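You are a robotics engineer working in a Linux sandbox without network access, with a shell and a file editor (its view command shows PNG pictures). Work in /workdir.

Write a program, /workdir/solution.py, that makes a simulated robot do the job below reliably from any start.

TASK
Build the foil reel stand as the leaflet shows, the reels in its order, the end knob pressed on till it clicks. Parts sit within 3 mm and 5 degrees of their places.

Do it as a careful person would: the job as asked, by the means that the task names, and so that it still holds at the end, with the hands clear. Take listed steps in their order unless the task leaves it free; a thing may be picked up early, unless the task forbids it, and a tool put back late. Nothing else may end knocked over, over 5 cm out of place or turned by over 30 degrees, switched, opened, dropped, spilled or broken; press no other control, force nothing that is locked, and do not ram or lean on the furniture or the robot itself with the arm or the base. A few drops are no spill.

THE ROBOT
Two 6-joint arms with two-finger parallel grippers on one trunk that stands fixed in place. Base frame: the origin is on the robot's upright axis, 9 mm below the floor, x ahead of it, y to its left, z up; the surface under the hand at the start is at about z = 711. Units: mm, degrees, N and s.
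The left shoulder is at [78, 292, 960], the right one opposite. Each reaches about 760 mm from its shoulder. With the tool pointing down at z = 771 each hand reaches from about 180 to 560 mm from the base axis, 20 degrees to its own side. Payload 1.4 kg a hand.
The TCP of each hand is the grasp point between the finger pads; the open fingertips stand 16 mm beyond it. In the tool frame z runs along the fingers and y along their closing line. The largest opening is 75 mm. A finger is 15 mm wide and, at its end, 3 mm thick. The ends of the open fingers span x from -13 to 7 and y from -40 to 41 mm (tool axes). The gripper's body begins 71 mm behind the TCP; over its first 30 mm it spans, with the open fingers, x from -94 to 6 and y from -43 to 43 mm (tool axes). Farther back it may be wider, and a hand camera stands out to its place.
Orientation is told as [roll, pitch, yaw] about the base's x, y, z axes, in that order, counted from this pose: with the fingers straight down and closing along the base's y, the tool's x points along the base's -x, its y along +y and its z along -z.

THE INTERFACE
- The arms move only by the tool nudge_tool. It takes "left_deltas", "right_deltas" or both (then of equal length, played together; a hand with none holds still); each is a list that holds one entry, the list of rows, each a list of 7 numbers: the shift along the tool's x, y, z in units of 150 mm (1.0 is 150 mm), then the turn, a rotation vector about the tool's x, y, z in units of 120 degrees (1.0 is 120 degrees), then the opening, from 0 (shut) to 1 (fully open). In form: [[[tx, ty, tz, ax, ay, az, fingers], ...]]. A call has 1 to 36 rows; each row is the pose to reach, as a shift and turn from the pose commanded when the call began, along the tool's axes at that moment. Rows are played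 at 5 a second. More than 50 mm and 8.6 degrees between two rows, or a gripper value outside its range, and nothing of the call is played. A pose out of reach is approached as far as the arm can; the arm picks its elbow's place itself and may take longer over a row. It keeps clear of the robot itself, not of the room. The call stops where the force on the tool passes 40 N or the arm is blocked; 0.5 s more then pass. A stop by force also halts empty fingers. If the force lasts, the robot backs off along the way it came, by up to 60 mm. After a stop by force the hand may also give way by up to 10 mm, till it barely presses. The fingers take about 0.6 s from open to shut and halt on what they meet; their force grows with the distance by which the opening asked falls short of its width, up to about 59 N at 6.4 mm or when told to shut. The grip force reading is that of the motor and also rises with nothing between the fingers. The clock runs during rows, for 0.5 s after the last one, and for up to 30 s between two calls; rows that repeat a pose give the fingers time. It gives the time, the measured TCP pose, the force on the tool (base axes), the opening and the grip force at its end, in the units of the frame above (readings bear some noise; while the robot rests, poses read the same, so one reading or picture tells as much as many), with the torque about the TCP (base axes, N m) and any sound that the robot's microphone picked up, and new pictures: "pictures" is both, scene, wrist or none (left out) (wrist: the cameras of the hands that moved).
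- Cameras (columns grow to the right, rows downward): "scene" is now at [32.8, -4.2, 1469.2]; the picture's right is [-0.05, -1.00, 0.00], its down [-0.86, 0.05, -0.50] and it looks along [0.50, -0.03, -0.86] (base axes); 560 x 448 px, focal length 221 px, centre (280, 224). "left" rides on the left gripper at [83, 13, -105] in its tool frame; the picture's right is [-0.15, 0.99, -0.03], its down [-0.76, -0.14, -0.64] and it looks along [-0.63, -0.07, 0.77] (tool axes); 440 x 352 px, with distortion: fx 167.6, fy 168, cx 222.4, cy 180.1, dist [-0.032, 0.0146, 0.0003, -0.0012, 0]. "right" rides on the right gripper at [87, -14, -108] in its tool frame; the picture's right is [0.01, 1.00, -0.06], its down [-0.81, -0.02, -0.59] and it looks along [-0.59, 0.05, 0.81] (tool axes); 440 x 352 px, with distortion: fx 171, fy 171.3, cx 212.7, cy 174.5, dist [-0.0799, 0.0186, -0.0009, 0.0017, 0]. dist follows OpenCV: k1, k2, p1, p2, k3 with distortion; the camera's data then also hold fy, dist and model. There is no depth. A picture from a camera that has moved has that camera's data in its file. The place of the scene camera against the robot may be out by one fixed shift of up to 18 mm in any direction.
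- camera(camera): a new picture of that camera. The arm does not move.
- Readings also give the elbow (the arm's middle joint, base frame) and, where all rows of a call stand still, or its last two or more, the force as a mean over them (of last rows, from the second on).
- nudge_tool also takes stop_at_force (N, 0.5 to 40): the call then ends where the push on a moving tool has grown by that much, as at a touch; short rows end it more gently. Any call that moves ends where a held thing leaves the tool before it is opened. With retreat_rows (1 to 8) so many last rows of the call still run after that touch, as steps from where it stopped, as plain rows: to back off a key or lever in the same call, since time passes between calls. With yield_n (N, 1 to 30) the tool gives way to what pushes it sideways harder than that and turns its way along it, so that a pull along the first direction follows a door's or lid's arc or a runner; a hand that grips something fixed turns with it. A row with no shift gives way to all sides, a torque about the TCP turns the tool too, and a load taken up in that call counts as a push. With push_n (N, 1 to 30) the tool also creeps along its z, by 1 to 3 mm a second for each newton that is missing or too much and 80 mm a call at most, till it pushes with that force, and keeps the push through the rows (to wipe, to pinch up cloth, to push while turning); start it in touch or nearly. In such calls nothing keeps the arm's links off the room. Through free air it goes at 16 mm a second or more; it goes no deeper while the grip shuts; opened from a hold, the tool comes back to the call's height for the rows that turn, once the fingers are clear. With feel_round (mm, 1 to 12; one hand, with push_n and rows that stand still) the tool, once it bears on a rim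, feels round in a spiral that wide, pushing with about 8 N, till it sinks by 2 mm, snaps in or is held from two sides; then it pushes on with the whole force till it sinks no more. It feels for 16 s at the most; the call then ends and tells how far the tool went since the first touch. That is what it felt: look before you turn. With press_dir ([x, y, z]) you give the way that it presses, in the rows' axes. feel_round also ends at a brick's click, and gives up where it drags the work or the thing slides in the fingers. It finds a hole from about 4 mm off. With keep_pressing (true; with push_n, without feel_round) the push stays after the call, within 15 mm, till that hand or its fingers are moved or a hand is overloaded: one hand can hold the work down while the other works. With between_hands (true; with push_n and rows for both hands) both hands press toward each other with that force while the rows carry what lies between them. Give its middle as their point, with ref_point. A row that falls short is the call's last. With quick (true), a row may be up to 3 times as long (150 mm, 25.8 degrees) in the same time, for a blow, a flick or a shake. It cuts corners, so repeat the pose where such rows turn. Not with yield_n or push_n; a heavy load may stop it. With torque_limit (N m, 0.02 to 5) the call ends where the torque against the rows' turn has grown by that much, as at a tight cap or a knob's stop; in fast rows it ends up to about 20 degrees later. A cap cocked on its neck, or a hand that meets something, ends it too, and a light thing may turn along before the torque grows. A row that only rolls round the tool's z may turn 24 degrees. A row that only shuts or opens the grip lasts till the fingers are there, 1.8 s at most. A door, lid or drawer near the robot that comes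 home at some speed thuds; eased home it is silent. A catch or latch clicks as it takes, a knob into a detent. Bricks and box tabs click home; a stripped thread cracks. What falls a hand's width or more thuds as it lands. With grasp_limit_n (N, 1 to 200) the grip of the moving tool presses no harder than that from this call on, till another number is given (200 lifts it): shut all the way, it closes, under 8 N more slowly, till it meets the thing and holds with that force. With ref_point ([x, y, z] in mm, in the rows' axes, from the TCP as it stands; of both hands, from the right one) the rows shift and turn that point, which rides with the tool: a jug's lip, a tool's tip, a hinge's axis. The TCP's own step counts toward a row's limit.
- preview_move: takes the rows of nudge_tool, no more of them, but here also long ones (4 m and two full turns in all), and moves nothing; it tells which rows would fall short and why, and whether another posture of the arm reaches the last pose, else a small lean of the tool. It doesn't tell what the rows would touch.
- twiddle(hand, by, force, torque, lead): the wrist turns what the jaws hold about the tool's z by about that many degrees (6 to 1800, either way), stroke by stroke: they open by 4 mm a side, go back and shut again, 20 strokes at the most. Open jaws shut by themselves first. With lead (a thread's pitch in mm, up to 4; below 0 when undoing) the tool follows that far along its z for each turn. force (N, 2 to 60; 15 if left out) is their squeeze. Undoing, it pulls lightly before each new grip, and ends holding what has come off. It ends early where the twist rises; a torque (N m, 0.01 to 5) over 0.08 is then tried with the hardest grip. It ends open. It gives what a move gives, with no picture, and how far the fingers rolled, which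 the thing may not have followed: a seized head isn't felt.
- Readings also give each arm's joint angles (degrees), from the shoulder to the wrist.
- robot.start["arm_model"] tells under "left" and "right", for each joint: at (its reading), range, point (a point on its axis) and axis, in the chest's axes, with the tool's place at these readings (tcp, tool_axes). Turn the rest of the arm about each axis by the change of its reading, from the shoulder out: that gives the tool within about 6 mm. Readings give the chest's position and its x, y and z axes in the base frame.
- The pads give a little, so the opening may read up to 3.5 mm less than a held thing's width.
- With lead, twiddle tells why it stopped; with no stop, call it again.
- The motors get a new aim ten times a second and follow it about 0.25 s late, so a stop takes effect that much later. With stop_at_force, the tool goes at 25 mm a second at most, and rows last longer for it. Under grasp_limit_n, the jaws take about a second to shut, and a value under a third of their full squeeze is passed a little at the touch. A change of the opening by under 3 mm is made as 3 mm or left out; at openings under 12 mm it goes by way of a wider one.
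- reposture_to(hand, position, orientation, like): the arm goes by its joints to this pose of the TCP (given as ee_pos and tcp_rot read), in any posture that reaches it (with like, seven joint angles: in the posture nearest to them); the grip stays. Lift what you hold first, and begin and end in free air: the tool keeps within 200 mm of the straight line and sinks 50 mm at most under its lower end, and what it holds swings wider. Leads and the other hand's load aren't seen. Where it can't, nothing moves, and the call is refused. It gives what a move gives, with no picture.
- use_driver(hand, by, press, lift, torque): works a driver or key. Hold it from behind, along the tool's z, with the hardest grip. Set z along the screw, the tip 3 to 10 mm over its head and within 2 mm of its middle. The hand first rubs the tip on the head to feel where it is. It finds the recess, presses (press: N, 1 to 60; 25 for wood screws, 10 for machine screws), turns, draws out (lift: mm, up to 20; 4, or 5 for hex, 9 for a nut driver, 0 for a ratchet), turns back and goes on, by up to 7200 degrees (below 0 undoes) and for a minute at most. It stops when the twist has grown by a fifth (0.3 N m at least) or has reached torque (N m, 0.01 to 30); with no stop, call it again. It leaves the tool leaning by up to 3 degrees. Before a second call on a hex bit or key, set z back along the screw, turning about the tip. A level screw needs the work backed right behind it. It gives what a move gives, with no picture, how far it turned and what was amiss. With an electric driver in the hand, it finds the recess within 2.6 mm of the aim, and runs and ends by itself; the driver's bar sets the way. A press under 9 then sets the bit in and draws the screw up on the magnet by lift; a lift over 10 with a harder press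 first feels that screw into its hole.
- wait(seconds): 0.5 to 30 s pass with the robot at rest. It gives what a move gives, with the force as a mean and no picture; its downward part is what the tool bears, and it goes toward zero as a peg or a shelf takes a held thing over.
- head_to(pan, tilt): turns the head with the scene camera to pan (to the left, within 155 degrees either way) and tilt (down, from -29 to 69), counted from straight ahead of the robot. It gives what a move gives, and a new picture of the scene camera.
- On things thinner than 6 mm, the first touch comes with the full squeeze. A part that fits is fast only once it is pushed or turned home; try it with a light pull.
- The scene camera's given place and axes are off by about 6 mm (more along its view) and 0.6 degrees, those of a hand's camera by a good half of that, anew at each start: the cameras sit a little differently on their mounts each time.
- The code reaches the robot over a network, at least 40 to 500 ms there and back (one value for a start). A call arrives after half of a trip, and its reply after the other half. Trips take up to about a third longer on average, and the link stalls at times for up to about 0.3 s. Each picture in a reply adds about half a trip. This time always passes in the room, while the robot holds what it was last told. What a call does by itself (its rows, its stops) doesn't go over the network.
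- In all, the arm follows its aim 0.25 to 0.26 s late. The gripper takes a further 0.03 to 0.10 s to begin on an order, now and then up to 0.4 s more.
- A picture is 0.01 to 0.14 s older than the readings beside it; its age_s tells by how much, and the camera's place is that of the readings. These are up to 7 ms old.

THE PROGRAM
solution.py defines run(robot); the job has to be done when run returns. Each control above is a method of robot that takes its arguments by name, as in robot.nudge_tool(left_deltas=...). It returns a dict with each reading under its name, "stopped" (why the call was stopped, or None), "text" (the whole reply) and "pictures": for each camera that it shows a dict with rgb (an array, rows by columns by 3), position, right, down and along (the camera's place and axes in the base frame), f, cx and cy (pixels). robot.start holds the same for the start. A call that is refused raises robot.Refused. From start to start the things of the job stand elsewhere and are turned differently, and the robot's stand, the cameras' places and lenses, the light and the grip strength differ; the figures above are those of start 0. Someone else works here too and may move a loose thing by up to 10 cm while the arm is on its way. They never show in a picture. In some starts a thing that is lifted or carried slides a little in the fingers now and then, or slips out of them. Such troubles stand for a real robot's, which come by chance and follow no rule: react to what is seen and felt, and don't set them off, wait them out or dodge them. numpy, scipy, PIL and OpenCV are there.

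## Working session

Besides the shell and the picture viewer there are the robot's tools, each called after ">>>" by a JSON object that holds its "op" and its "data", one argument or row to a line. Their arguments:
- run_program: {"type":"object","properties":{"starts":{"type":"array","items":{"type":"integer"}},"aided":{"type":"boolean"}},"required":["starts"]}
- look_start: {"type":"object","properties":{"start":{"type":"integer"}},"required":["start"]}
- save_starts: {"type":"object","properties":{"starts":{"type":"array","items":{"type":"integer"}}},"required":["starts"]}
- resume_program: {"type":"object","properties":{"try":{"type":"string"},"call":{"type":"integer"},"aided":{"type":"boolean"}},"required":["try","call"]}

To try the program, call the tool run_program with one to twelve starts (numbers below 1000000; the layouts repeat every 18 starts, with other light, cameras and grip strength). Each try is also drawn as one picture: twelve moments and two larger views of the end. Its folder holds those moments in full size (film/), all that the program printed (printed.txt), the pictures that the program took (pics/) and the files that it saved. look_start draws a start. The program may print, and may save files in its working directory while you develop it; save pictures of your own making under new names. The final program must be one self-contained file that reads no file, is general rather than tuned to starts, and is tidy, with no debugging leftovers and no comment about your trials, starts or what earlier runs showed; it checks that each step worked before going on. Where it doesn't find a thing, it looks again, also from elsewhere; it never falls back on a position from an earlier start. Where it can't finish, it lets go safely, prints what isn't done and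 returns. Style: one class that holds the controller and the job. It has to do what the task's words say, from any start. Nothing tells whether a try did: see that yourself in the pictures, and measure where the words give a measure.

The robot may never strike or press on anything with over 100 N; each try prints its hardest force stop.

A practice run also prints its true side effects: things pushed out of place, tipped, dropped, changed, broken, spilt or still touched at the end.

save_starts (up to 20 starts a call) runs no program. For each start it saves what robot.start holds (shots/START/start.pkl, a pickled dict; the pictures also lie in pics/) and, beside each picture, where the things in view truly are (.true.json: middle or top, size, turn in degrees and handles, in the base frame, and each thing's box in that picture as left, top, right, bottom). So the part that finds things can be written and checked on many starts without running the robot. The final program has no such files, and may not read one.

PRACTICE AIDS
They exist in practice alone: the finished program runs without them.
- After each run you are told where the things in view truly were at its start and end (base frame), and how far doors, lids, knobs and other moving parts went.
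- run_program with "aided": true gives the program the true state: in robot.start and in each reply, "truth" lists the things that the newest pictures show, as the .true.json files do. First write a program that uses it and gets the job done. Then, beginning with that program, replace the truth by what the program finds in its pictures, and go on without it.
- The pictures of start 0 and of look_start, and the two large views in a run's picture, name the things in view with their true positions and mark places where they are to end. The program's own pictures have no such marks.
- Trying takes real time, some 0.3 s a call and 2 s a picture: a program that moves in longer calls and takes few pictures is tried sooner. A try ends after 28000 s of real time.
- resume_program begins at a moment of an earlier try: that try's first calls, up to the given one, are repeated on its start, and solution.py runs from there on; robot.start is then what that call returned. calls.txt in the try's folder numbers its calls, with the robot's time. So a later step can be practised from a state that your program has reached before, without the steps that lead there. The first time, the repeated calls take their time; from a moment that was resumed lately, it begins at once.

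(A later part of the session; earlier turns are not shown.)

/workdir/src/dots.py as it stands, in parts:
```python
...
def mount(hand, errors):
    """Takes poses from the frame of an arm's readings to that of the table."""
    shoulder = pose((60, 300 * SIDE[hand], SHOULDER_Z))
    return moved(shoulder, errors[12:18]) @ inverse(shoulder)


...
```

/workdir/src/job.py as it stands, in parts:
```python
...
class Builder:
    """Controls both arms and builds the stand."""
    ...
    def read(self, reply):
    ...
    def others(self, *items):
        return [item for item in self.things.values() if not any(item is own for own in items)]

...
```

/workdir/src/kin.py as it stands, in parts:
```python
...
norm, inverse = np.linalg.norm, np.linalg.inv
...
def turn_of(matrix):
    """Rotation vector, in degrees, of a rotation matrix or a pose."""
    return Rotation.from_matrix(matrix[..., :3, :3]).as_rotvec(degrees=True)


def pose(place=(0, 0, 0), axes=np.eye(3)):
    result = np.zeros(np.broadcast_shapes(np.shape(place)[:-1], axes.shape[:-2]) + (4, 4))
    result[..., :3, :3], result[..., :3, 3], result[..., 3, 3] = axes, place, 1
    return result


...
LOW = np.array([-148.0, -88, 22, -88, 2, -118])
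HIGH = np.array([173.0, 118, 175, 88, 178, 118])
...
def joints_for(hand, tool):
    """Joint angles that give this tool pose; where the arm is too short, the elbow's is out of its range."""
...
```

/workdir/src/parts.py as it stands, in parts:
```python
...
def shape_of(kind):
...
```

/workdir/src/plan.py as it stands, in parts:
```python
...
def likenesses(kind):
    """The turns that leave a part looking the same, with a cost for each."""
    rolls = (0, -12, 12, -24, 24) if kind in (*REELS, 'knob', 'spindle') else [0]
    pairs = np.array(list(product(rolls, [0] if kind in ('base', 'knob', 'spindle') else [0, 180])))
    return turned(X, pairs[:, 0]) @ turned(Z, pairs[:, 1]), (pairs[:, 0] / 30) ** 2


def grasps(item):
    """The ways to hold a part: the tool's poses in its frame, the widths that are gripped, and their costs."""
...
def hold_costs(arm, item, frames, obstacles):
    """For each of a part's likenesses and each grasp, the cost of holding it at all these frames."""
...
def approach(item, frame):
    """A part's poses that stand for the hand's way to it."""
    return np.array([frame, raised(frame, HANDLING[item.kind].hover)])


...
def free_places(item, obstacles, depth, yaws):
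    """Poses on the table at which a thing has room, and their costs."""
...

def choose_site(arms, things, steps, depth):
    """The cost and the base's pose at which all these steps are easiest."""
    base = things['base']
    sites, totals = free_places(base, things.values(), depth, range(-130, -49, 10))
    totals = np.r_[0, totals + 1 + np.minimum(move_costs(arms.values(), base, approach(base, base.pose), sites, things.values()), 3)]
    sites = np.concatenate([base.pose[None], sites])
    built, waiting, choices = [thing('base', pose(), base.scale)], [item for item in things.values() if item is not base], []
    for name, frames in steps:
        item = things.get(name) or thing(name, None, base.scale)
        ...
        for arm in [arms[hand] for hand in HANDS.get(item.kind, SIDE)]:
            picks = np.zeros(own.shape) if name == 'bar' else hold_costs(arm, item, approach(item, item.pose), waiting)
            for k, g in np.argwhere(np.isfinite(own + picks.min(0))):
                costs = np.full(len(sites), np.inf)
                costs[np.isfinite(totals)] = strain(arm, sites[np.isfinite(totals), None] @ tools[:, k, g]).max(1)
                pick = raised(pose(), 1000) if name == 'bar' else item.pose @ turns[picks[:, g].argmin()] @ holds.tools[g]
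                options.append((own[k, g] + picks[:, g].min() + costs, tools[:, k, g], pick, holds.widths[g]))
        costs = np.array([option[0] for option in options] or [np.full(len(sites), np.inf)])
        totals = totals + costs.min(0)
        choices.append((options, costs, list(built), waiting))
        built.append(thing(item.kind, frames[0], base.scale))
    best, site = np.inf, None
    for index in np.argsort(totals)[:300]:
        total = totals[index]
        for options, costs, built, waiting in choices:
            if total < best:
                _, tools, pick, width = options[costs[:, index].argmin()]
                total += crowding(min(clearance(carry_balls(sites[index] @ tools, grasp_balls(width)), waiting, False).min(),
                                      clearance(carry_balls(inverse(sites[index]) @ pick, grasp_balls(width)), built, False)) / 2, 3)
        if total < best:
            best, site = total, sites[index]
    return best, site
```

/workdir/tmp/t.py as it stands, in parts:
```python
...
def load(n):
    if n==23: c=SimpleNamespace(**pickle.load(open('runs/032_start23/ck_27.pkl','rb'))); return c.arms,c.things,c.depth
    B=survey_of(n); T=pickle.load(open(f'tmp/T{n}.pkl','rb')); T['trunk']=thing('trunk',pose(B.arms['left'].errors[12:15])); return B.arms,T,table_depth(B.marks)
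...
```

```bash
cd /workdir && cat src/parts.py src/kin.py; cat tmp/dry.py; cat lib.py; cat py
```

```text
# Models of the parts at full size; a start's parts are these times one scale. In the stand's frame
# x runs from the knob to the spindle's head, z is up, and the green edge lies at -y.
BASE_A, BASE_B, BASE_TOP, STRIPE, STRIPE_LOW = 105.0, 55.0, 20.0, 49.0, 12.0
RAIL_TOP, RAIL_IN, RAIL_OUT, RAIL_END = 30.0, 16.0, 24.0, 64.0
POCKET_X, POCKET_A, POCKET_B, TENON_B = 73.5, 8.8, 20.8, 20.0
CHEEK_A, CHEEK_B, TENON, CHEEK_TOP, PEG_TOP, PEG_R, HOLE_Z, HOLE_R = 8.0, 28.0, 16.0, 78.0, 96.0, 4.0, 36.0, 6.9
REEL_R, REEL_HALF, CORE_R, BORE_R = 28.0, 15.0, 11.3, 7.5
SHAFT, SHAFT_R, HEAD, HEAD_R, CONE = 180.0, 6.0, 24.0, 13.0, 8.0
KNOB_HALF, KNOB_R, SOCKET_R = 11.0, 13.0, 6.3
BAR_A, BAR_B, BAR_C, EYE_R = 92.0, 13.0, 9.0, 5.0
SHEET = pose((0, 0, 6), turn(X * 60))
COLOURS = {
    'cloth': (185, 185, 185), 'brown': (112, 82, 62), 'pocket': (42, 30, 20), 'green': (72, 136, 65), 'wood': (198, 176, 126),
    'hole': (80, 65, 42), 'yellow': (215, 196, 130), 'red': (110, 14, 28), 'copper': (130, 58, 18), 'dark': (54, 27, 15),
    'silver': (140, 141, 141), 'core': (130, 98, 66), 'blue': (50, 80, 144), 'socket': (18, 35, 70), 'black': (45, 46, 46),
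    'steel': (161, 162, 162), 'hand': (65, 65, 66), 'paper': (222, 222, 205), 'ink': (72, 50, 36)}
MATERIALS = list(COLOURS)
REELS = ('red', 'copper', 'dark', 'silver')


def solid(material, corners, lines=(), rings=(), tube=None, painted=False):
    """A convex body with the edges that show on it; a painted one only colours a surface."""
    corners = np.array(corners, float)
    planes = np.unique(ConvexHull(corners).equations.round(6), axis=0)
    return SimpleNamespace(material=MATERIALS.index(material), corners=corners, planes=planes, lines=list(lines), rings=list(rings),
                           tube=tube, painted=painted, middle=corners.mean(0),
                           radius=norm(corners - corners.mean(0), axis=1).max())


def box(material, xs, ys, zs, painted=False, plain=False):
    corners = np.array([[x, y, z] for x in xs for y in ys for z in zs], float)
    pairs = [(a, b) for a in range(8) for b in range(a) if a ^ b in (1, 2, 4) and not (painted and (a & b & 1) == 0)]
    return solid(material, corners, [] if plain else [(corners[a], corners[b]) for a, b in pairs], painted=painted)


def circle(centre, axis, radius, count):
    first = unit(np.cross(axis, Y))
    angles = np.arange(count)[:, None] * 2 * np.pi / count
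    return centre + radius * (np.cos(angles) * first + np.sin(angles) * np.cross(axis, first))


def rod(material, start, end, radius, end_radius=None, painted=False, rims=(0, 1)):
    ends, radii = np.array([start, end], float), (radius, end_radius or radius)
    axis = unit(ends[1] - ends[0])
    corners = np.vstack([circle(at, axis, r, 32 if radius > 20 else 20) for at, r in zip(ends, radii)])
    return solid(material, corners, rings=[(ends[k], axis, radii[k]) for k in rims], tube=None if painted else (ends, radii), painted=painted)


def bore(material, half, radius, middle=(0, 0, 0), axis=X):
    return rod(material, middle - half * axis, middle + half * axis, radius, painted=True)


def shape_of(kind):
    if kind == 'base':
        shape = [box('brown', (-105, 105), (-BASE_B, BASE_B), (0, BASE_TOP)),
                 box('green', (-104.9, 104.9), (-BASE_B - 0.05, -STRIPE), (STRIPE_LOW, BASE_TOP + 0.05), True, True)]
        shape[1].lines = [(np.array([-104, -STRIPE, BASE_TOP]), np.array([104, -STRIPE, BASE_TOP]))]
        for s in (-1, 1):
            shape += [box('brown', (-RAIL_END, RAIL_END), (s * RAIL_IN, s * RAIL_OUT), (BASE_TOP, RAIL_TOP)),
                      box('pocket', (s * POCKET_X - POCKET_A, s * POCKET_X + POCKET_A), (-POCKET_B, POCKET_B), (19, BASE_TOP + 0.05), True)]
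        return shape
    if kind == 'cheek':
        return [box('wood', (-CHEEK_A, CHEEK_A), (-CHEEK_B, CHEEK_B), (0, CHEEK_TOP)),
                box('wood', (-CHEEK_A, CHEEK_A), (-TENON_B, TENON_B), (2 - TENON, 0)),
                box('wood', (2 - CHEEK_A, CHEEK_A - 2), (2 - TENON_B, TENON_B - 2), (-TENON, 0)),
                rod('wood', Z * CHEEK_TOP, Z * (PEG_TOP - 3), PEG_R, rims=()),
                rod('wood', Z * (PEG_TOP - 3), Z * PEG_TOP, PEG_R, 2.0, rims=(1,)), bore('hole', CHEEK_A + 0.05, HOLE_R, Z * HOLE_Z)]
    if kind in REELS:
        return [rod(kind, -X * REEL_HALF, X * REEL_HALF, REEL_R), bore('core', REEL_HALF + 0.05, CORE_R), bore('pocket', REEL_HALF + 0.1, BORE_R)]
    if kind == 'spindle':
        return [rod('steel', -X * (SHAFT - CONE), X * 0, SHAFT_R, rims=(1,)), rod('black', X * 0, X * HEAD, HEAD_R),
                rod('steel', -X * (SHAFT - CONE), -X * SHAFT, SHAFT_R, 2.4, rims=(1,))]
    if kind == 'knob':
        return [rod('blue', -X * KNOB_HALF, X * KNOB_HALF, KNOB_R), rod('socket', X * 0, X * (KNOB_HALF + 0.05), SOCKET_R, painted=True, rims=(1,))]
    if kind == 'bar':
        return [box('yellow', (-BAR_A, BAR_A), (-BAR_B, BAR_B), (-BAR_C, BAR_C))] + [bore('hole', BAR_C + 0.05, EYE_R, X * s * POCKET_X, Z) for s in (-1, 1)]
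    if kind == 'leaflet':
        flat = [box('paper', (-215, 215), (0, 308), (-2, 0)), box('ink', (108, 200), (42, 90), (-1, 0.05), True)]
        return [solid(MATERIALS[body.material], carry(SHEET, body.corners), carry(SHEET, body.lines), painted=body.painted) for body in flat]
    if kind == 'trunk':
        return [box('hand', (-70, 165), (-415, 415), (845, 895))]
    if kind == 'cheek rack':
        return [box('black', (-60, 60), (-35, 35), (0, 20))]
    if kind == 'reel rack':
        return [box('black', (-134, 134), (-26, 26), (0, 4))] + [box('black', (-134, 134), (s * 18, s * 26), (4, 12.5)) for s in (-1, 1)]
    if kind == 'knob rack':
        return [box('black', (-16, 16), (-16.5, 16.5), (0, 3))] + [box('black', (-16, 16), (s * 9.5, s * 16.5), (3, 8.5)) for s in (-1, 1)]
    return [box('black', (-197, 12), (-16, 16), (0, 4))] + [
        box('black', (x - 6, x + 6), (s * 6.5, s * 16), (4, 21)) for x in (-117, -33) for s in (-1, 1)]


def finger_shape(gap, side):
    """One finger in the tool's frame: its pointed end, its middle and its root."""
    def corners(*rows):
        return np.array([[x, side * (gap / 2 + y), z] for z, near, far, thick in rows for x in (near, far) for y in (0, thick)])

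    tip, pad, neck, root, heel = (16, 5, -3, 3.2), (-13, 8, -26, 6.5), (-40, 10, -49, 15.5), (-55, 12, -92, 23), (-68, 12, -92, 23)
    return [solid('hand', corners(tip, pad)), solid('hand', corners(pad, neck)), solid('hand', corners(neck, root, heel))]


def hand_shape(gap):
    return finger_shape(gap, 1) + finger_shape(gap, -1) + [
        box('hand', (-94, 3), (-43, 43), (-95, -71), plain=True), box('hand', (-45, 11), (-gap / 2 - 22, 38 - gap / 2), (-76, -63), plain=True),
        solid('hand', rod('hand', (-44, 0, -95), (-44, 0, -200), 31).corners)]


def thing(kind, frame, scale=1.0):
    return SimpleNamespace(kind=kind, pose=frame, scale=scale, shape=shape_of(kind))


def placed(item):
    """The matrix that takes a model's points to the table's frame."""
    return item.pose @ np.diag([item.scale] * 3 + [1.0])


def cast(items, origin, directions):
    """For each unit ray: the distance to the first surface, its material, and the number of its thing."""
    distance = origin[2] / np.maximum(-directions[:, 2], 1e-6)
    material, owner = np.zeros(len(directions), int), np.full(len(directions), -1)
    for number, item in enumerate(items):
        start, along = carry(inverse(item.pose), origin) / item.scale, directions @ item.pose[:3, :3]
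        for body in item.shape:
            offset = body.middle - start
            near = np.nonzero(offset @ offset - (along @ offset) ** 2 < body.radius ** 2)[0]
            if len(near) == 0:
                continue
            rate = along[near] @ body.planes[:, :3].T
            reach = -item.scale * (body.planes[:, :3] @ start + body.planes[:, 3]) / np.where(rate == 0, 1e-12, rate)
            enter, leave = np.where(rate < 0, reach, -np.inf).max(1), np.where(rate >= 0, reach, np.inf).min(1)
            hit = (enter < leave) & (enter > 0) & (enter < distance[near])
            distance[near[hit]], material[near[hit]], owner[near[hit]] = enter[hit], body.material, number
    return distance, material, owner


def edge_points(item, eye, spacing):
    """Points on a thing's edges and outlines as seen from eye, with the edges' directions."""
    eye = carry(inverse(item.pose), eye) / item.scale
    points, tangents = [], []
    for body in item.shape:
        lines = list(body.lines)
        if body.tube:
            ends, radii = body.tube
            axis = unit(ends[1] - ends[0])
            across = np.cross(axis, eye - ends[0])
            away = norm(across)
            cosine = (radii[0] + (radii[1] - radii[0]) * ((eye - ends[0]) @ axis) / norm(ends[1] - ends[0])) / max(away, 1e-6)
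            if abs(cosine) < 0.95:
                outward = [cosine * np.cross(across, axis) / away + s * np.sqrt(1 - cosine ** 2) * across / away for s in (-1, 1)]
                lines += [(ends[0] + radii[0] * out, ends[1] + radii[1] * out) for out in outward]
        for start, end in lines:
            count = max(1, int(norm(end - start) / spacing))
            points.append(start + (np.arange(count)[:, None] + 0.5) / count * (end - start))
            tangents.append(np.tile(unit(end - start), (count, 1)))
        for centre, axis, radius in body.rings:
            points.append(circle(centre, axis, radius, max(8, int(8 * radius / spacing))))
            tangents.append(np.cross(axis, points[-1] - centre) / radius)
    return carry(placed(item), np.vstack(points)), np.vstack(tangents) @ item.pose[:3, :3].T

from itertools import permutations, product
from types import SimpleNamespace

import cv2
import numpy as np
from scipy.spatial import ConvexHull, cKDTree
from scipy.spatial.transform import Rotation

SIDE = {'left': 1.0, 'right': -1.0}
X, Y, Z = np.eye(3)
DOWN = np.diag([-1.0, 1.0, -1.0])
norm, inverse = np.linalg.norm, np.linalg.inv


# Geometry. Poses are 4 x 4 matrices; most of these functions also take stacks of their arguments.
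def unit(v):
    return v / np.maximum(norm(v, axis=-1, keepdims=True), 1e-12)


def skew(v):
    result = np.zeros(v.shape + (3,))
    result[..., 2, 1], result[..., 0, 2], result[..., 1, 0] = v[..., 0], v[..., 1], v[..., 2]
    return result - np.swapaxes(result, -1, -2)


def turn(vector):
    """Rotation matrix of a rotation vector in degrees."""
    vector = np.radians(np.asarray(vector, float))
    angle, cross = norm(vector, axis=-1)[..., None, None], skew(unit(vector))
    return np.eye(3) + np.sin(angle) * cross + (1 - np.cos(angle)) * cross @ cross


def turn_of(matrix):
    """Rotation vector, in degrees, of a rotation matrix or a pose."""
    return Rotation.from_matrix(matrix[..., :3, :3]).as_rotvec(degrees=True)


def pose(place=(0, 0, 0), axes=np.eye(3)):
    result = np.zeros(np.broadcast_shapes(np.shape(place)[:-1], axes.shape[:-2]) + (4, 4))
    result[..., :3, :3], result[..., :3, 3], result[..., 3, 3] = axes, place, 1
    return result


def turned(axis, angles):
    return pose(axes=turn(np.multiply.outer(angles, axis)))


def carry(frame, points):
    points = np.asarray(points, float)
    place = frame[..., :3, 3]
    return points @ np.swapaxes(frame[..., :3, :3], -1, -2) + (place if points.ndim == 1 else place[..., None, :])


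def moved(frame, change):
    """A frame after a shift (mm) and a turn about its own origin (degrees), both in world axes."""
    return pose(frame[..., :3, 3] + change[..., :3], turn(change[..., 3:]) @ frame[..., :3, :3])


def change_to(frame, goal):
    return np.concatenate([goal[..., :3, 3] - frame[..., :3, 3], turn_of(goal @ inverse(frame))], -1)


def lever(arm):
    """Carries a shift and turn over to a point that lies this far off."""
    result = np.eye(6)
    result[:3, 3:] = -np.radians(skew(np.asarray(arm, float)))
    return result


def tool_axes(roll, pitch, yaw):
    return turn(Z * yaw) @ turn(Y * pitch) @ turn(X * roll) @ DOWN


# The arm: six joints, the fixed third reading left out.
SHOULDER_Z = 960.0
WRIST_TO_TCP = np.array([44.0, 0.0, 166.3])
LOW = np.array([-148.0, -88, 22, -88, 2, -118])
HIGH = np.array([173.0, 118, 175, 88, 178, 118])


def chain(hand, q):
    """Joint points, joint axes and the tool's pose at the joint angles q."""
    side = SIDE[hand]
    axes = np.array([-side * Z, Y, Y, Y, side * X, side * Z])
    links = ([20.0, 0, 0], [0, 0, 264.0], [245.0, 0, 60], [0, 0, -74.0], [0.0, 0, 0], DOWN @ WRIST_TO_TCP)
    turns = turn((q - np.array([0, 0, 90, 90, 90, 0]))[..., None] * axes)
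    place, rot = np.zeros(q.shape[:-1] + (3,)) + [60, 300 * side, SHOULDER_Z], np.eye(3)
    points, directions = [], []
    for k, link in enumerate(links):
        rot = rot @ turns[..., k, :, :]
        points.append(place)
        directions.append(rot @ axes[k])
        place = place + rot @ link
    return np.stack(points, -2), np.stack(directions, -2), pose(place, rot @ DOWN)


def forward(hand, q):
    return chain(hand, q)[2]


def jacobian(hand, q):
    """Shift of the TCP (mm) and turn of the tool (degrees) for each degree of each joint."""
    points, axes, tool = chain(hand, q)
    return np.vstack([np.radians(np.cross(axes, tool[:3, 3] - points)).T, axes.T])


def joints_for(hand, tool):
    """Joint angles that give this tool pose; where the arm is too short, the elbow's is out of its range."""
    side = SIDE[hand]
    x, y, z = np.moveaxis(carry(tool, -WRIST_TO_TCP) - [60.0, 300 * side, SHOULDER_Z], -1, 0)
    azimuth, m = np.arctan2(y, x), tool[..., :3, :3] * np.diag(DOWN)
    cos, sin = np.cos(azimuth)[..., None], np.sin(azimuth)[..., None]
    ahead, aside = cos * m[..., 0, :] + sin * m[..., 1, :], cos * m[..., 1, :] - sin * m[..., 0, :]
    pitch, lean = np.arctan2(ahead[..., 2], m[..., 2, 2]), -np.arcsin(np.clip(aside[..., 2], -1, 1))
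    out, up = np.hypot(x, y) - 20 + 74 * np.sin(pitch), z + 74 * np.cos(pitch)
    span, upper, fore = np.hypot(out, up), 264.0, np.hypot(245, 60)
    shoulder = np.arctan2(out, up) - np.arccos(np.clip((span ** 2 + upper ** 2 - fore ** 2) / (2 * span * upper), -1, 1))
    elbow = np.arccos(np.clip((span ** 2 - upper ** 2 - fore ** 2) / (2 * upper * fore), -1, 1)) + np.arctan2(60, 245)
    return np.degrees(np.stack([-side * azimuth, shoulder, elbow, pitch + np.pi - shoulder - elbow, np.pi / 2 + side * lean,
                                side * np.arctan2(aside[..., 0], aside[..., 1])], -1))
from lib import *
import traceback
class Fake:
    def __init__(s): s.cmd={h:forward(h,posture(h,PARK)) for h in SIDE}; s.q={h:posture(h,PARK) for h in SIDE}; s.gap=dict.fromkeys(SIDE,75.); s.n=0; s.t=0
    def reply(s):
        r=dict(text='',stopped=None,time=s.t)
        for h,q in s.q.items():
            T=forward(h,q); r.update({h+'_joint angles':np.insert(q,2,0),h+'_ee_pos':T[:3,3],h+'_tcp_rot':Rotation.from_matrix(T[:3,:3]@DOWN).as_euler('xyz',degrees=True),h+'_finger_gap':s.gap[h],h+'_force':np.zeros(3)})
        return r
    def nudge_tool(s,**o):
        s.n+=1
        for h in SIDE:
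            if h+'_deltas' in o:
                R=np.array(o[h+'_deltas'][0]); C=s.cmd[h]@pose(R[:,:3]*150,turn(R[:,3:6]*120)); d=change_to(np.concatenate([s.cmd[h][None],C[:-1]]),C)
                assert len(R)<=36 and norm(d[:,:3],axis=1).max()<50 and norm(d[:,3:],axis=1).max()<8.6 and 0<=R[0,6]<=1
                for a in joints_for(h,C): L=(LAG+LAG_PER_LOAD*abs(joint_load(h,s.q[h])))*[.7,.95,.97,.93,.92,.93]; s.q[h]=np.clip(s.q[h],a+DROOP-L,a+DROOP+L)
                s.cmd[h]=C[-1]; s.gap[h]=R[-1,6]*75 or s.w[h]
        s.t+=len(R)*.2+.7
        return s.reply()
    def reposture_to(s,hand,**o): s.q[hand]=np.delete(o['like'],2); s.cmd[hand]=forward(hand,s.q[hand]); return s.reply()
class Dry(Builder):
    def look(s,arm): s.looks+=1; return None
    def refit(s,items,views,*d,**k): return True
    def pinch(s,item,h):
        s.robot.w[h.arm.hand]=h.width; s.out.append('%s:%s%d'%(item.kind[:3],h.arm.hand[0],round(np.degrees(np.arcsin(h.grasp[2,0]))))+('e' if item.kind=='base' and h.width<30 or item.kind=='cheek' and h.width>30 else '')+('(%.0f)'%h.cost if h.cost>3 else '')); return super().pinch(item,h)
    def gauge_reels(s):
        s.observe(s.free_arms(), carry(s.stand[0].pose, Z * 80), s.stand[0].pose[:3, :3] @ (0, .3, -1)); s.g=getattr(s,'g',0)+1; return [s.things[n] for n in s.order],np.full(4,-2.*(s.g==2))
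    def overview(s): return None
    def bear(s,a,b): b.any() and b[2]>0 and s.out.append('brace%.1f'%bracing(a,s.stand[0],s.others())[0])
    def squeeze(s,*a): return True
    def press_down(s,arm,f,_): s.slide(arm,[s.tools_for(arm,f)])
    def settle(s,*a,**k): return 0
    def observe(s,*a):
        r=super().observe(*a); s.out+=[] if r else ['NOVIEW']; return r
    def glide(s,routes,*a,**k):
        for h,r in routes.items():
            m=np.minimum(np.array(r)-LOW,HIGH-np.array(r)).min()
            if m<2: s.out.append('LIM%.0f'%m)
        return super().glide(routes,*a,**k)
    def travel(s,arm,goal):
        r=s.room(arm,goal[None])[0]
        if r<6: s.out.append('ROOM%.0f'%r)
        return super().travel(arm,goal)
for h in HANDLING.values(): h.weight=0
for n in map(int,sys.argv[2:]):
    B=survey_of(n); b=Dry.__new__(Dry); b.robot=Fake(); b.robot.w={'left':0}; b.things=pickle.load(open(f'tmp/T{n}.pkl','rb')); b.things['trunk']=thing('trunk',pose(B.arms['left'].errors[12:15]))
    b.arms=B.arms; b.depth=table_depth(B.marks,b.things.values()); b.lost=[]; b.scale=b.things['base'].scale; b.stand=[b.things['base']]; b.clicks=0; b.looks=0; b.out=[]; t0=time.time()
    for h,a in b.arms.items(): vars(a).update(q=posture(h,PARK),aim=posture(h,PARK),sure=True,burden=np.zeros(3),burden_at=np.zeros(3),lag=LAG.copy(),kick=KICK)
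    b.steps=seats(['red','silver','copper','dark'] if n%2 else ['copper','silver','red','dark'],b.scale)
    b.order=[b.steps[k][0] for k in (3,6,5,4)]
    try:
        for k in range(int(sys.argv[1])+1): b.do_step(k)
    except Trouble as e: b.out.append('TROUBLE '+str(e))
    site=b.stand[0].pose; print(n,'%d,%d,%d'%(*site[:2,3],turn_of(site)[2]),*b.out,'| %d calls %ds cpu %d'%(b.robot.n,b.robot.t,time.time()-t0))
import pickle,json,glob,os,sys,time
for f in os.environ.get('PARTS','kin cam dots parts fit find leaf plan job').split():
    p=f'/workdir/src/{f}.py'
    if os.path.exists(p): exec(compile(open(p).read(),p,'exec'))
np.set_printoptions(precision=2,suppress=True,linewidth=170)
def save(n,im): cv2.imwrite('/workdir/tmp/'+n+'.png',np.clip(im,0,255).astype(np.uint8)[...,::-1] if im.ndim==3 else np.clip(im,0,255).astype(np.uint8))
def ortho(v,F,a,b,ra,rb,off=(0,0,0),sc=4,grid=10):
    A,B=np.meshgrid(np.arange(ra[0],ra[1],1/sc),np.arange(rb[0],rb[1],1/sc))
    P=carry(F,A[...,None]*a+B[...,None]*b+np.array(off)); im=np.ascontiguousarray(np.clip(sample(v.rgb.astype(np.float32),project(v,P))*1.4,0,255).astype(np.uint8))
    for x in range(int(np.ceil(ra[0]/grid))*grid,ra[1],grid):
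        for y in range(int(np.ceil(rb[0]/grid))*grid,rb[1],grid): cv2.circle(im,(int((x-ra[0])*sc),int((y-rb[0])*sc)),2 if x%50==0 and y%50==0 else 1,(255,0,0) if x==0 or y==0 else (0,255,255),-1)
    return im
def tile(ims,cols):
    H=max(i.shape[0] for i in ims);W=max(i.shape[1] for i in ims)
    ims=[cv2.copyMakeBorder(i,0,H-i.shape[0],0,W-i.shape[1],0) for i in ims]
    while len(ims)%cols: ims.append(np.zeros_like(ims[0]))
    return np.vstack([np.hstack(ims[i:i+cols]) for i in range(0,len(ims),cols)])
def draw(v,items,sc=3,crop=None,rot=True,allv=False):
    im=cv2.resize(np.clip(v.rgb,0,255).astype(np.uint8),None,fx=sc,fy=sc,interpolation=cv2.INTER_CUBIC); eye=v.pose[:3,3]; PP=[]
    for it in items:
        if not any(b.lines or b.rings for b in it.shape): continue
        P,_=edge_points(it,eye,max(1,1.5*np.linalg.norm(it.pose[:3,3]-eye)/v.focal[0])); d,_,_=cast(items+getattr(v,'hands',[]),eye,unit(P-eye))
        p=project(v,P[allv|(d>np.linalg.norm(P-eye,axis=1)-2)]); p=p[in_picture(v,p)]; PP.append(p)
        for x,y in ((p+.5)*sc).astype(int): im[y,x]=(0,255,255)
    if crop and len(PP[0]):
        c=((PP[0].min(0)+PP[0].max(0))/2*sc).astype(int); c=np.clip(c,crop//2,np.array(im.shape[1::-1])-crop//2); im=im[c[1]-crop//2:c[1]+crop//2,c[0]-crop//2:c[0]+crop//2]
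    return np.ascontiguousarray(im[::-1,::-1]) if rot and v.size[0]==440 else im
def survey_of(s):
    B=pickle.load(open(sorted(glob.glob(f'runs/*_start{s}/survey.pkl'))[-1],'rb'))
    for a in B['arms'].values(): a.errors=np.delete(a.errors,range(12,18))
    for v in [B['scene']]+B['views']:
        v.rgb=v.rgb.astype(np.float32); v.hands=[]; balance(v); v.state=getattr(v,'state',None)
        if v.state: v.hands=[SimpleNamespace(kind='hand',pose=v.pose@inverse(moved(v.state.eye,B['arms'][v.state.hand].errors[18:24])),scale=1,shape=hand_shape(75))]
    return SimpleNamespace(**B)
def truth_of(s):
    T={}
    for f in glob.glob(f'/workdir/shots/{s}/pics/*.true.json'):
        d=json.load(open(f))
        for t in (d if isinstance(d,list) else d['things']): T[t['name']]=t
    return T
#!/bin/bash
cd /workdir; OPENBLAS_NUM_THREADS=1 PYTHONPATH=/workdir:$PYTHONPATH exec python3 "$@"
```

```bash
cd /workdir && cat > tmp/s23.py <<'E'
from lib import *
import inspect
class O: pass
b=Builder.__new__(Builder); vars(b).update(pickle.load(open('runs/035_start23/ck_26.pkl','rb')))
for t in b.things.values(): t.shape=shape_of(t.kind); print(t.kind,t.pose[:3,3],turn_of(t.pose))
src=open('src/plan.py').read(); src=src[src.index('def choose_site'):].replace("        totals = totals + costs.min(0)\n","        totals = totals + costs.min(0)\n        print(name,len(options),np.isfinite(totals).sum(),totals.min())\n").replace("        if total < best:\n            best, site","        if np.isfinite(totals[index]): print(sites[index][:2,3],turn_of(sites[index])[2],totals[index],total)\n        if total < best:\n            best, site")
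exec(src)
print(b.scale)
print(choose_site(b.arms,b.things,b.steps[1:],b.depth)[0])
print(choose_site(b.arms,{n:t for n,t in b.things.items() if n!='bar'},b.steps[1:],b.depth)[0])
E
./py tmp/s23.py | head -70; cat tmp/lay2.py
```

```text
trunk [  -1.34   -0.53 -701.67] [0. 0. 0.]
leaflet [ 709.77 -175.56   -0.34] [  0.16  -0.   -91.63]
base [ 566.39 -143.3     0.  ] [  0.     0.   132.17]
cheek rack [610.73 117.49   0.  ] [-0.   -0.   83.97]
cheek [606.84  84.26  18.82] [-0.    0.   83.66]
cheek [613.93 150.71  19.18] [-0.   -0.   84.01]
bar [ 552.69 -346.47    8.53] [ -0.     0.   159.25]
reel rack [454.87 113.77   0.  ] [  0.    -0.   -96.11]
red [444.51  21.73  33.08] [  0.    -0.   -96.31]
copper [450.9  83.1  33.2] [  0.    -0.   -96.29]
dark [457.75 144.64  32.35] [  0.    -0.   -95.82]
silver [463.96 206.17  33.22] [  0.    -0.   -96.18]
knob [ 401.04 -107.18   16.  ] [  0.     0.   -94.59]
knob rack [ 401.06 -106.91   -0.  ] [ 0.   -0.   84.48]
spindle rack [ 372.57 -381.91    0.  ] [  0.     0.   -95.96]
spindle [ 372.68 -381.62   21.44] [  0.     0.   -95.93]
0.9474006905931717
cheek 1 2 14 3.761862264551196
cheek 2 4 14 4.865209028983904
copper 30 14 6.446669996255873
dark 24 14 8.268258698515202
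red 107 14 8.78206869526149
silver 70 14 10.518756631145873
spindle 15 0 inf
knob 12 0 inf
bar 272 0 inf
inf
cheek 1 2 14 3.761862264551196
cheek 2 4 14 4.865209028983904
copper 30 14 6.446669996255873
dark 24 14 8.268258698515202
red 107 14 8.78206869526149
silver 70 14 10.518756631145873
spindle 15 0 inf
knob 12 0 inf
bar 272 0 inf
inf
from lib import *
ims=[]
for n in map(int,sys.argv[1:]):
    B=survey_of(n); T=pickle.load(open(f'tmp/T{n}.pkl','rb')); D=table_depth(B.marks); k=.45
    im=np.full((330,500,3),255,np.uint8); P=lambda p:np.stack([(480-p[...,1])*k,(880-p[...,0])*k],-1).astype(np.int32)
    cv2.fillConvexPoly(im,cv2.convexHull(P(GRID[D>0])),(225,225,225))
    for t in sorted(T.values(),key=lambda t:t.pose[2,3]):
        for b in t.shape: cv2.fillConvexPoly(im,cv2.convexHull(P(carry(placed(t),b.corners))),PALETTE[b.material].tolist() if t.kind!='leaflet' else (200,200,160))
    for s in (1,-1):
        for r in (500,600): cv2.circle(im,tuple(P(np.array([60,300*s])).tolist()),int(r*k),(0,0,255) if s>0 else (255,0,0),1)
    cv2.putText(im,str(n),(5,20),0,.7,(0,0,0),2); ims.append(im)
save('a',tile(ims,3))
```

```bash
cd /workdir && ./py tmp/lay2.py 5 8 0 10 1 4; ls runs/035_start23/ runs/035_start23/pics | head -40
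```

```text
runs/035_start23/:
calls.txt
ck_26.pkl
ck_27.pkl
film
film.png
log.txt
pics
printed.txt
rec.pkl
solution.py
truth.pkl
v26.pkl

runs/035_start23/pics:
000_left.json
000_left.png
000_right.json
000_right.png
000_scene.json
000_scene.png
004_scene.json
004_scene.png
007_left.json
007_left.png
008_right.json
008_right.png
011_left.json
011_left.png
012_right.json
012_right.png
014_left.json
014_left.png
015_right.json
015_right.png
018_left.json
018_left.png
019_right.json
019_right.png
021_left.json
```

View /workdir/tmp/a.png

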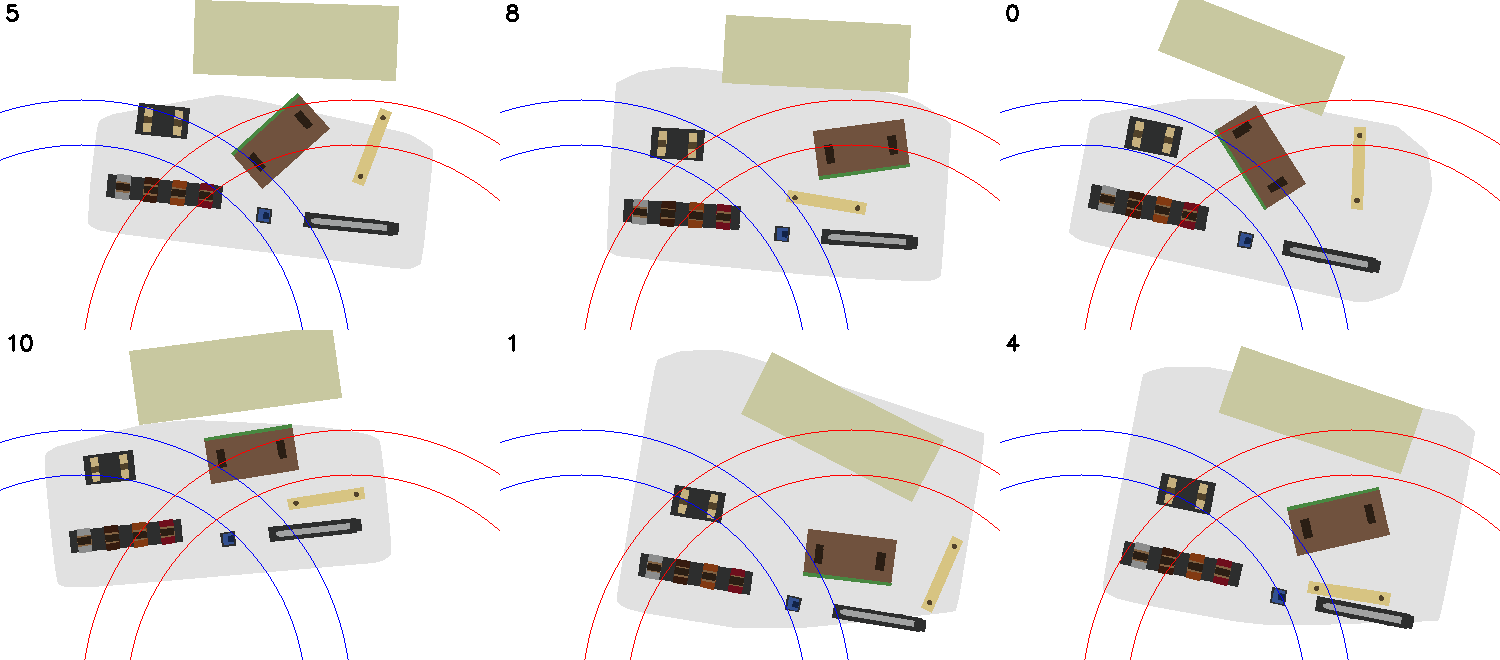

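```bash
cd /workdir && cat > tmp/s23.py <<'E'
from lib import *
b=Builder.__new__(Builder); vars(b).update(pickle.load(open('runs/035_start23/ck_26.pkl','rb')))
for t in b.things.values(): t.shape=shape_of(t.kind)
base=b.things['base']
def marg(arm,tools):
    q = joints_for(arm.hand, inverse(mount(arm.hand, arm.errors)) @ tools) - arm.errors[:6]
    return np.minimum(q-LOW,HIGH-q)
sites,c=free_places(base,b.things.values(),b.depth,range(-130,-49,10))
print(len(sites))
for s,cc in zip(sites,c):
    if s[1,3]<-110 or s[1,3]>0 or s[0,3]>565: continue
    out=[]
    for k,h in ((1,'left'),(7,'right'),(8,'left')):
        name,fr=b.steps[k]; it=b.things[name]; T=s@fr[::2,None,None]@likenesses(it.kind)[0][:,None]@grasps(it).tools
        m=marg(b.arms[h],T); mm=m.min((0,3)); i,j=np.unravel_index(mm.argmax(),mm.shape)
        out.append('%s g%d %.0f j%d'%(name[:3],j,mm.max(),m[:,i,j].min(0).argmin()+1)+str(mm.max(0).round().astype(int)))
    print(s[:2,3],round(turn_of(s)[2]),round(cc,1),*out)
for n,h in (('cheek 1','left'),('cheek 2','left'),('spindle','right')):
    it=b.things[n]; print(n,hold_costs(b.arms[h],it,approach(it,it.pose),b.others()).min(0))
E
./py tmp/s23.py | head -70; grep -n "def stretch" -A8 src/*.py
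```

```text
413
[ 500. -100.] -120 1.6 che g6 48 j3[-18  -8  -8  -8  -8  17  48] spi g0 37 j6[37 32 -3 -3 -4] kno g0 24 j6[24 21 17]
[ 500. -100.] -110 1.9 che g6 37 j3[-17  -8  -8  -8  -8  -8  37] spi g0 24 j6[24 21  8  9 10] kno g0 36 j6[36 34 32]
[ 520. -100.] -130 1.5 che g6 50 j3[-19  -8  -8  -8  -8  20  50] spi g0 46 j5[ 46  40 -15 -16 -17] kno g0 -8 j3[-8 -8 -8]
[ 520. -100.] -120 0.2 che g6 42 j3[-18  -8  -8  -8  -8  -8  42] spi g0 38 j6[38 35 -3 -3 -4] kno g0 23 j6[23 20 13]
[ 520. -100.] -110 0.1 che g6 30 j3[-17  -8  -8  -8  -8  -8  30] spi g0 25 j6[25 21  8  9 10] kno g0 35 j6[35 33 31]
[ 520. -100.] -100 0.7 che g6 6 j3[-16  -8  -8  -8  -8  -8   6] spi g4 20 j6[15 11 16 19 20] kno g0 47 j6[47 46 45]
[520. -80.] -120 0.7 che g6 50 j3[-18  -8  -8  -8  -8  19  50] spi g0 43 j3[43 40 -6 -6 -7] kno g0 21 j6[21 17 12]
[520. -80.] -110 0.4 che g6 39 j3[-17  -8  -8  -8  -8  -8  39] spi g0 29 j6[29 25  6  7  7] kno g0 33 j6[33 31 28]
[520. -80.] -100 1.0 che g6 24 j3[-16  -8  -8  -8  -8  -8  24] spi g4 18 j6[18 14 14 16 18] kno g0 45 j6[45 44 42]
[520. -60.] -120 1.5 che g6 56 j3[-19  -8  -8  -8  -8  31  56] spi g0 46 j6[ 46  43  -8  -9 -10] kno g0 19 j6[19 14  9]
[520. -60.] -110 0.8 che g6 47 j3[-18  -8  -8  -8  -8  17  47] spi g0 33 j6[33 29  3  4  3] kno g0 31 j6[31 28 25]
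[520. -60.] -100 1.6 che g6 35 j3[-16  -8  -8  -8  -8  -8  35] spi g0 21 j6[21 17 11 13 15] kno g0 43 j6[43 41 39]
[520. -40.] -120 2.0 che g6 62 j3[-19  -8  -8  -8   3  39  62] spi g0 50 j5[ 50  43 -11 -12 -13] kno g0 16 j6[16 11  6]
[520. -40.] -110 1.7 che g6 54 j3[-18  -8  -8  -8  -8  29  54] spi g0 37 j6[37 34  1  1  0] kno g0 29 j6[29 25 22]
[ 540. -100.] -130 0.3 che g6 44 j3[-19  -8  -8  -8  -8   2  44] spi g0 46 j5[ 46  41 -15 -16 -17] kno g0 -8 j3[-8 -8 -8]
[ 540. -100.] -120 0.1 che g6 35 j3[-18  -8  -8  -8  -8  -8  35] spi g0 40 j6[40 37 -3 -3 -4] kno g0 14 j3[14 -8 -8]
[ 540. -100.] -110 0.0 che g6 20 j3[-17  -8  -8  -8  -8  -8  20] spi g0 26 j6[26 23  8  9 10] kno g0 34 j6[34 32 30]
[ 540. -100.] -100 0.1 che g1 -8 j3[-16  -8  -8  -8  -8  -8  -8] spi g4 20 j6[15 10 16 18 20] kno g0 46 j6[46 45 44]
[ 540. -100.] -90 0.4 che g1 -8 j3[-11  -8  -8  -8  -8  -8  -8] spi g4 32 j6[ 4  0 26 29 32] kno g0 58 j6[58 57 55]
[ 540. -100.] -60 0.9 che g0 -8 j3[-8 -8 -8 -8 -8 -8 -8] spi g2 -8 j3[-19 -24  -8  -8  -8] kno g1 69 j2[67 69 66]
[ 540. -100.] -50 0.6 che g0 -8 j3[-8 -8 -8 -8 -8 -8 -8] spi g2 -8 j3[-23 -28  -8  -8  -8] kno g1 69 j2[65 69 65]
[540. -80.] -130 0.3 che g6 51 j3[-19  -8  -8  -8  -8  21  51] spi g0 46 j5[ 46  40 -18 -20 -20] kno g0 -8 j3[-8 -8 -8]
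[540. -80.] -120 0.1 che g6 43 j3[-18  -8  -8  -8  -8   0  43] spi g0 44 j6[44 41 -5 -6 -7] kno g0 20 j6[20  7 -8]
[540. -80.] -110 0.1 che g6 32 j3[-18  -8  -8  -8  -8  -8  32] spi g0 30 j6[30 26  6  7  7] kno g0 32 j6[32 30 27]
[540. -80.] -100 0.1 che g6 12 j3[-16  -8  -8  -8  -8  -8  12] spi g0 18 j4[18 15 14 16 18] kno g0 44 j6[44 42 41]
[540. -80.] -90 0.5 che g1 -8 j3[-12  -8  -8  -8  -8  -8  -8] spi g4 29 j6[ 7  2 24 26 29] kno g0 56 j6[56 55 54]
[540. -60.] -130 0.7 che g6 57 j3[-19  -8  -8  -8  -8  31  57] spi g0 45 j5[ 45  40 -21 -23 -22] kno g0 -8 j3[-8 -8 -8]
[540. -60.] -120 0.4 che g6 50 j3[-19  -8  -8  -8  -8  20  50] spi g0 47 j6[ 47  43  -8  -9 -10] kno g0 18 j6[18 13 -8]
[540. -60.] -110 0.1 che g6 41 j3[-18  -8  -8  -8  -8  -8  41] spi g0 34 j6[34 30  3  4  3] kno g0 30 j6[30 27 24]
[540. -60.] -100 0.1 che g6 27 j3[-16  -8  -8  -8  -8  -8  27] spi g0 21 j6[21 18 12 13 15] kno g0 42 j6[42 40 39]
[540. -60.] -90 0.6 che g1 -8 j3[-13  -8  -8  -8  -8  -8  -8] spi g4 27 j6[10  5 21 24 27] kno g0 54 j6[54 53 52]
[540. -40.] -120 1.3 che g6 56 j3[-19  -8  -8  -8  -8  31  56] spi g0 50 j5[ 50  43 -11 -12 -12] kno g0 15 j6[15 11 -8]
[540. -40.] -110 1.6 che g6 48 j3[-18  -8  -8  -8  -8  18  48] spi g0 38 j6[38 35  1  1  0] kno g0 28 j6[28 24 21]
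[540. -40.] -100 1.7 che g6 36 j3[-17  -8  -8  -8  -8  -8  36] spi g0 24 j6[24 21  9 11 12] kno g0 40 j6[40 38 36]
[ 560. -100.] -130 0.0 che g6 37 j3[-19  -8  -8  -8  -8  -8  37] spi g0 48 j3[ 48  44 -14 -16 -16] kno g0 -8 j3[-8 -8 -8]
[ 560. -100.] -120 0.0 che g6 26 j3[-18  -8  -8  -8  -8  -8  26] spi g0 42 j3[42 39 -2 -3 -4] kno g0 -8 j3[-8 -8 -8]
[ 560. -100.] -110 0.0 che g6 4 j3[-17  -8  -8  -8  -8  -8   4] spi g0 27 j6[27 24  7  9 10] kno g0 31 j3[31 29 25]
[ 560. -100.] -100 0.0 che g1 -8 j3[-16  -8  -8  -8  -8  -8  -8] spi g4 20 j6[16 11 15 18 20] kno g0 45 j6[45 44 43]
[ 560. -100.] -90 0.0 che g1 -8 j3[-12  -8  -8  -8  -8  -8  -8] spi g4 32 j6[ 3 -2 26 29 32] kno g1 56 j6[56 56 55]
[ 560. -100.] -80 0.2 che g1 -8 j3[-8 -8 -8 -8 -8 -8 -8] spi g2 32 j3[ -8 -12  32   8  -8] kno g1 65 j2[61 65 64]
[ 560. -100.] -70 1.1 che g1 -8 j3[-8 -8 -8 -8 -8 -8 -8] spi g2 -8 j3[-12 -17  -8  -8  -8] kno g2 67 j3[64 66 67]
[ 560. -100.] -60 0.6 che g0 -8 j3[-8 -8 -8 -8 -8 -8 -8] spi g2 -8 j3[-19 -23  -8  -8  -8] kno g2 68 j2[63 67 68]
[ 560. -100.] -50 0.3 che g0 -8 j3[-8 -8 -8 -8 -8 -8 -8] spi g2 -8 j3[-23 -28  -8  -8  -8] kno g2 68 j2[59 66 68]
[560. -80.] -130 0.1 che g6 44 j3[-19  -8  -8  -8  -8   2  44] spi g0 46 j3[ 46  42 -17 -19 -19] kno g0 -8 j3[-8 -8 -8]
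[560. -80.] -120 0.1 che g6 36 j3[-18  -8  -8  -8  -8  -8  36] spi g0 45 j6[45 43 -5 -6 -6] kno g0 -8 j3[-8 -8 -8]
[560. -80.] -110 0.0 che g6 22 j3[-18  -8  -8  -8  -8  -8  22] spi g0 31 j6[31 28  6  7  7] kno g0 31 j6[31 29 26]
[560. -80.] -100 0.0 che g1 -8 j3[-16  -8  -8  -8  -8  -8  -8] spi g0 19 j6[19 14 14 16 17] kno g0 43 j6[43 42 40]
[560. -80.] -90 0.0 che g1 -8 j3[-14  -8  -8  -8  -8  -8  -8] spi g4 29 j6[ 7  1 24 27 29] kno g0 55 j6[55 54 53]
[560. -80.] -80 0.3 che g1 -8 j3[-8 -8 -8 -8 -8 -8 -8] spi g2 34 j6[ -7 -10  34  18  -8] kno g1 65 j6[65 65 62]
[560. -80.] -70 1.4 che g1 -8 j3[-8 -8 -8 -8 -8 -8 -8] spi g2 -8 j3[-11 -16  -8  -8  -8] kno g1 68 j2[66 68 64]
[560. -80.] -50 0.9 che g0 -8 j3[-8 -8 -8 -8 -8 -8 -8] spi g2 -8 j3[-23 -27  -8  -8  -8] kno g1 69 j2[65 69 67]
[560. -60.] -130 0.9 che g6 51 j3[-19  -8  -8  -8  -8  20  51] spi g0 45 j5[ 45  40 -20 -23 -21] kno g0 -8 j3[-8 -8 -8]
[560. -60.] -120 1.0 che g6 44 j3[-19  -8  -8  -8  -8   1  44] spi g0 49 j6[49 46 -8 -9 -9] kno g0 0 j3[ 0 -8 -8]
[560. -60.] -110 0.4 che g6 33 j3[-18  -8  -8  -8  -8  -8  33] spi g0 35 j6[35 32  4  4  4] kno g0 29 j6[29 26 23]
[560. -60.] -100 0.2 che g6 15 j3[-17  -8  -8  -8  -8  -8  15] spi g0 22 j6[22 18 12 14 15] kno g0 41 j6[41 39 38]
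[560. -60.] -90 0.3 che g1 -8 j3[-15  -8  -8  -8  -8  -8  -8] spi g4 27 j6[10  4 22 24 27] kno g0 53 j6[53 52 51]
[560. -60.] -80 0.7 che g1 -8 j3[-8 -8 -8 -8 -8 -8 -8] spi g2 32 j6[-4 -8 32 24 -8] kno g0 64 j6[64 63 61]
[560. -60.] -70 1.9 che g1 -8 j3[-8 -8 -8 -8 -8 -8 -8] spi g2 -8 j3[-10 -14  -8  -8  -8] kno g0 68 j2[68 67 63]
cheek 1 [ inf  inf  inf  inf  inf 0.63  inf]
cheek 2 [ inf  inf  inf  inf 2.51 0.18  inf]
spindle [ inf  inf 0.37 0.41 0.34]
src/dots.py:104:def stretch(q):
src/dots.py-105-    """How far the elbow is into the nearly straight range, in which the readings tell the reach poorly."""
src/dots.py-106-    return np.maximum(0, 65 - q[..., 2])
src/dots.py-107-
src/dots.py-108-
src/dots.py-109-def bend(arm, q, errors):
src/dots.py-110-    """How far the true joint angles lie from the readings q."""
src/dots.py-111-    return errors[:6] + errors[6:12] * joint_load(arm.hand, q) + errors[24:]
src/dots.py-112-
```

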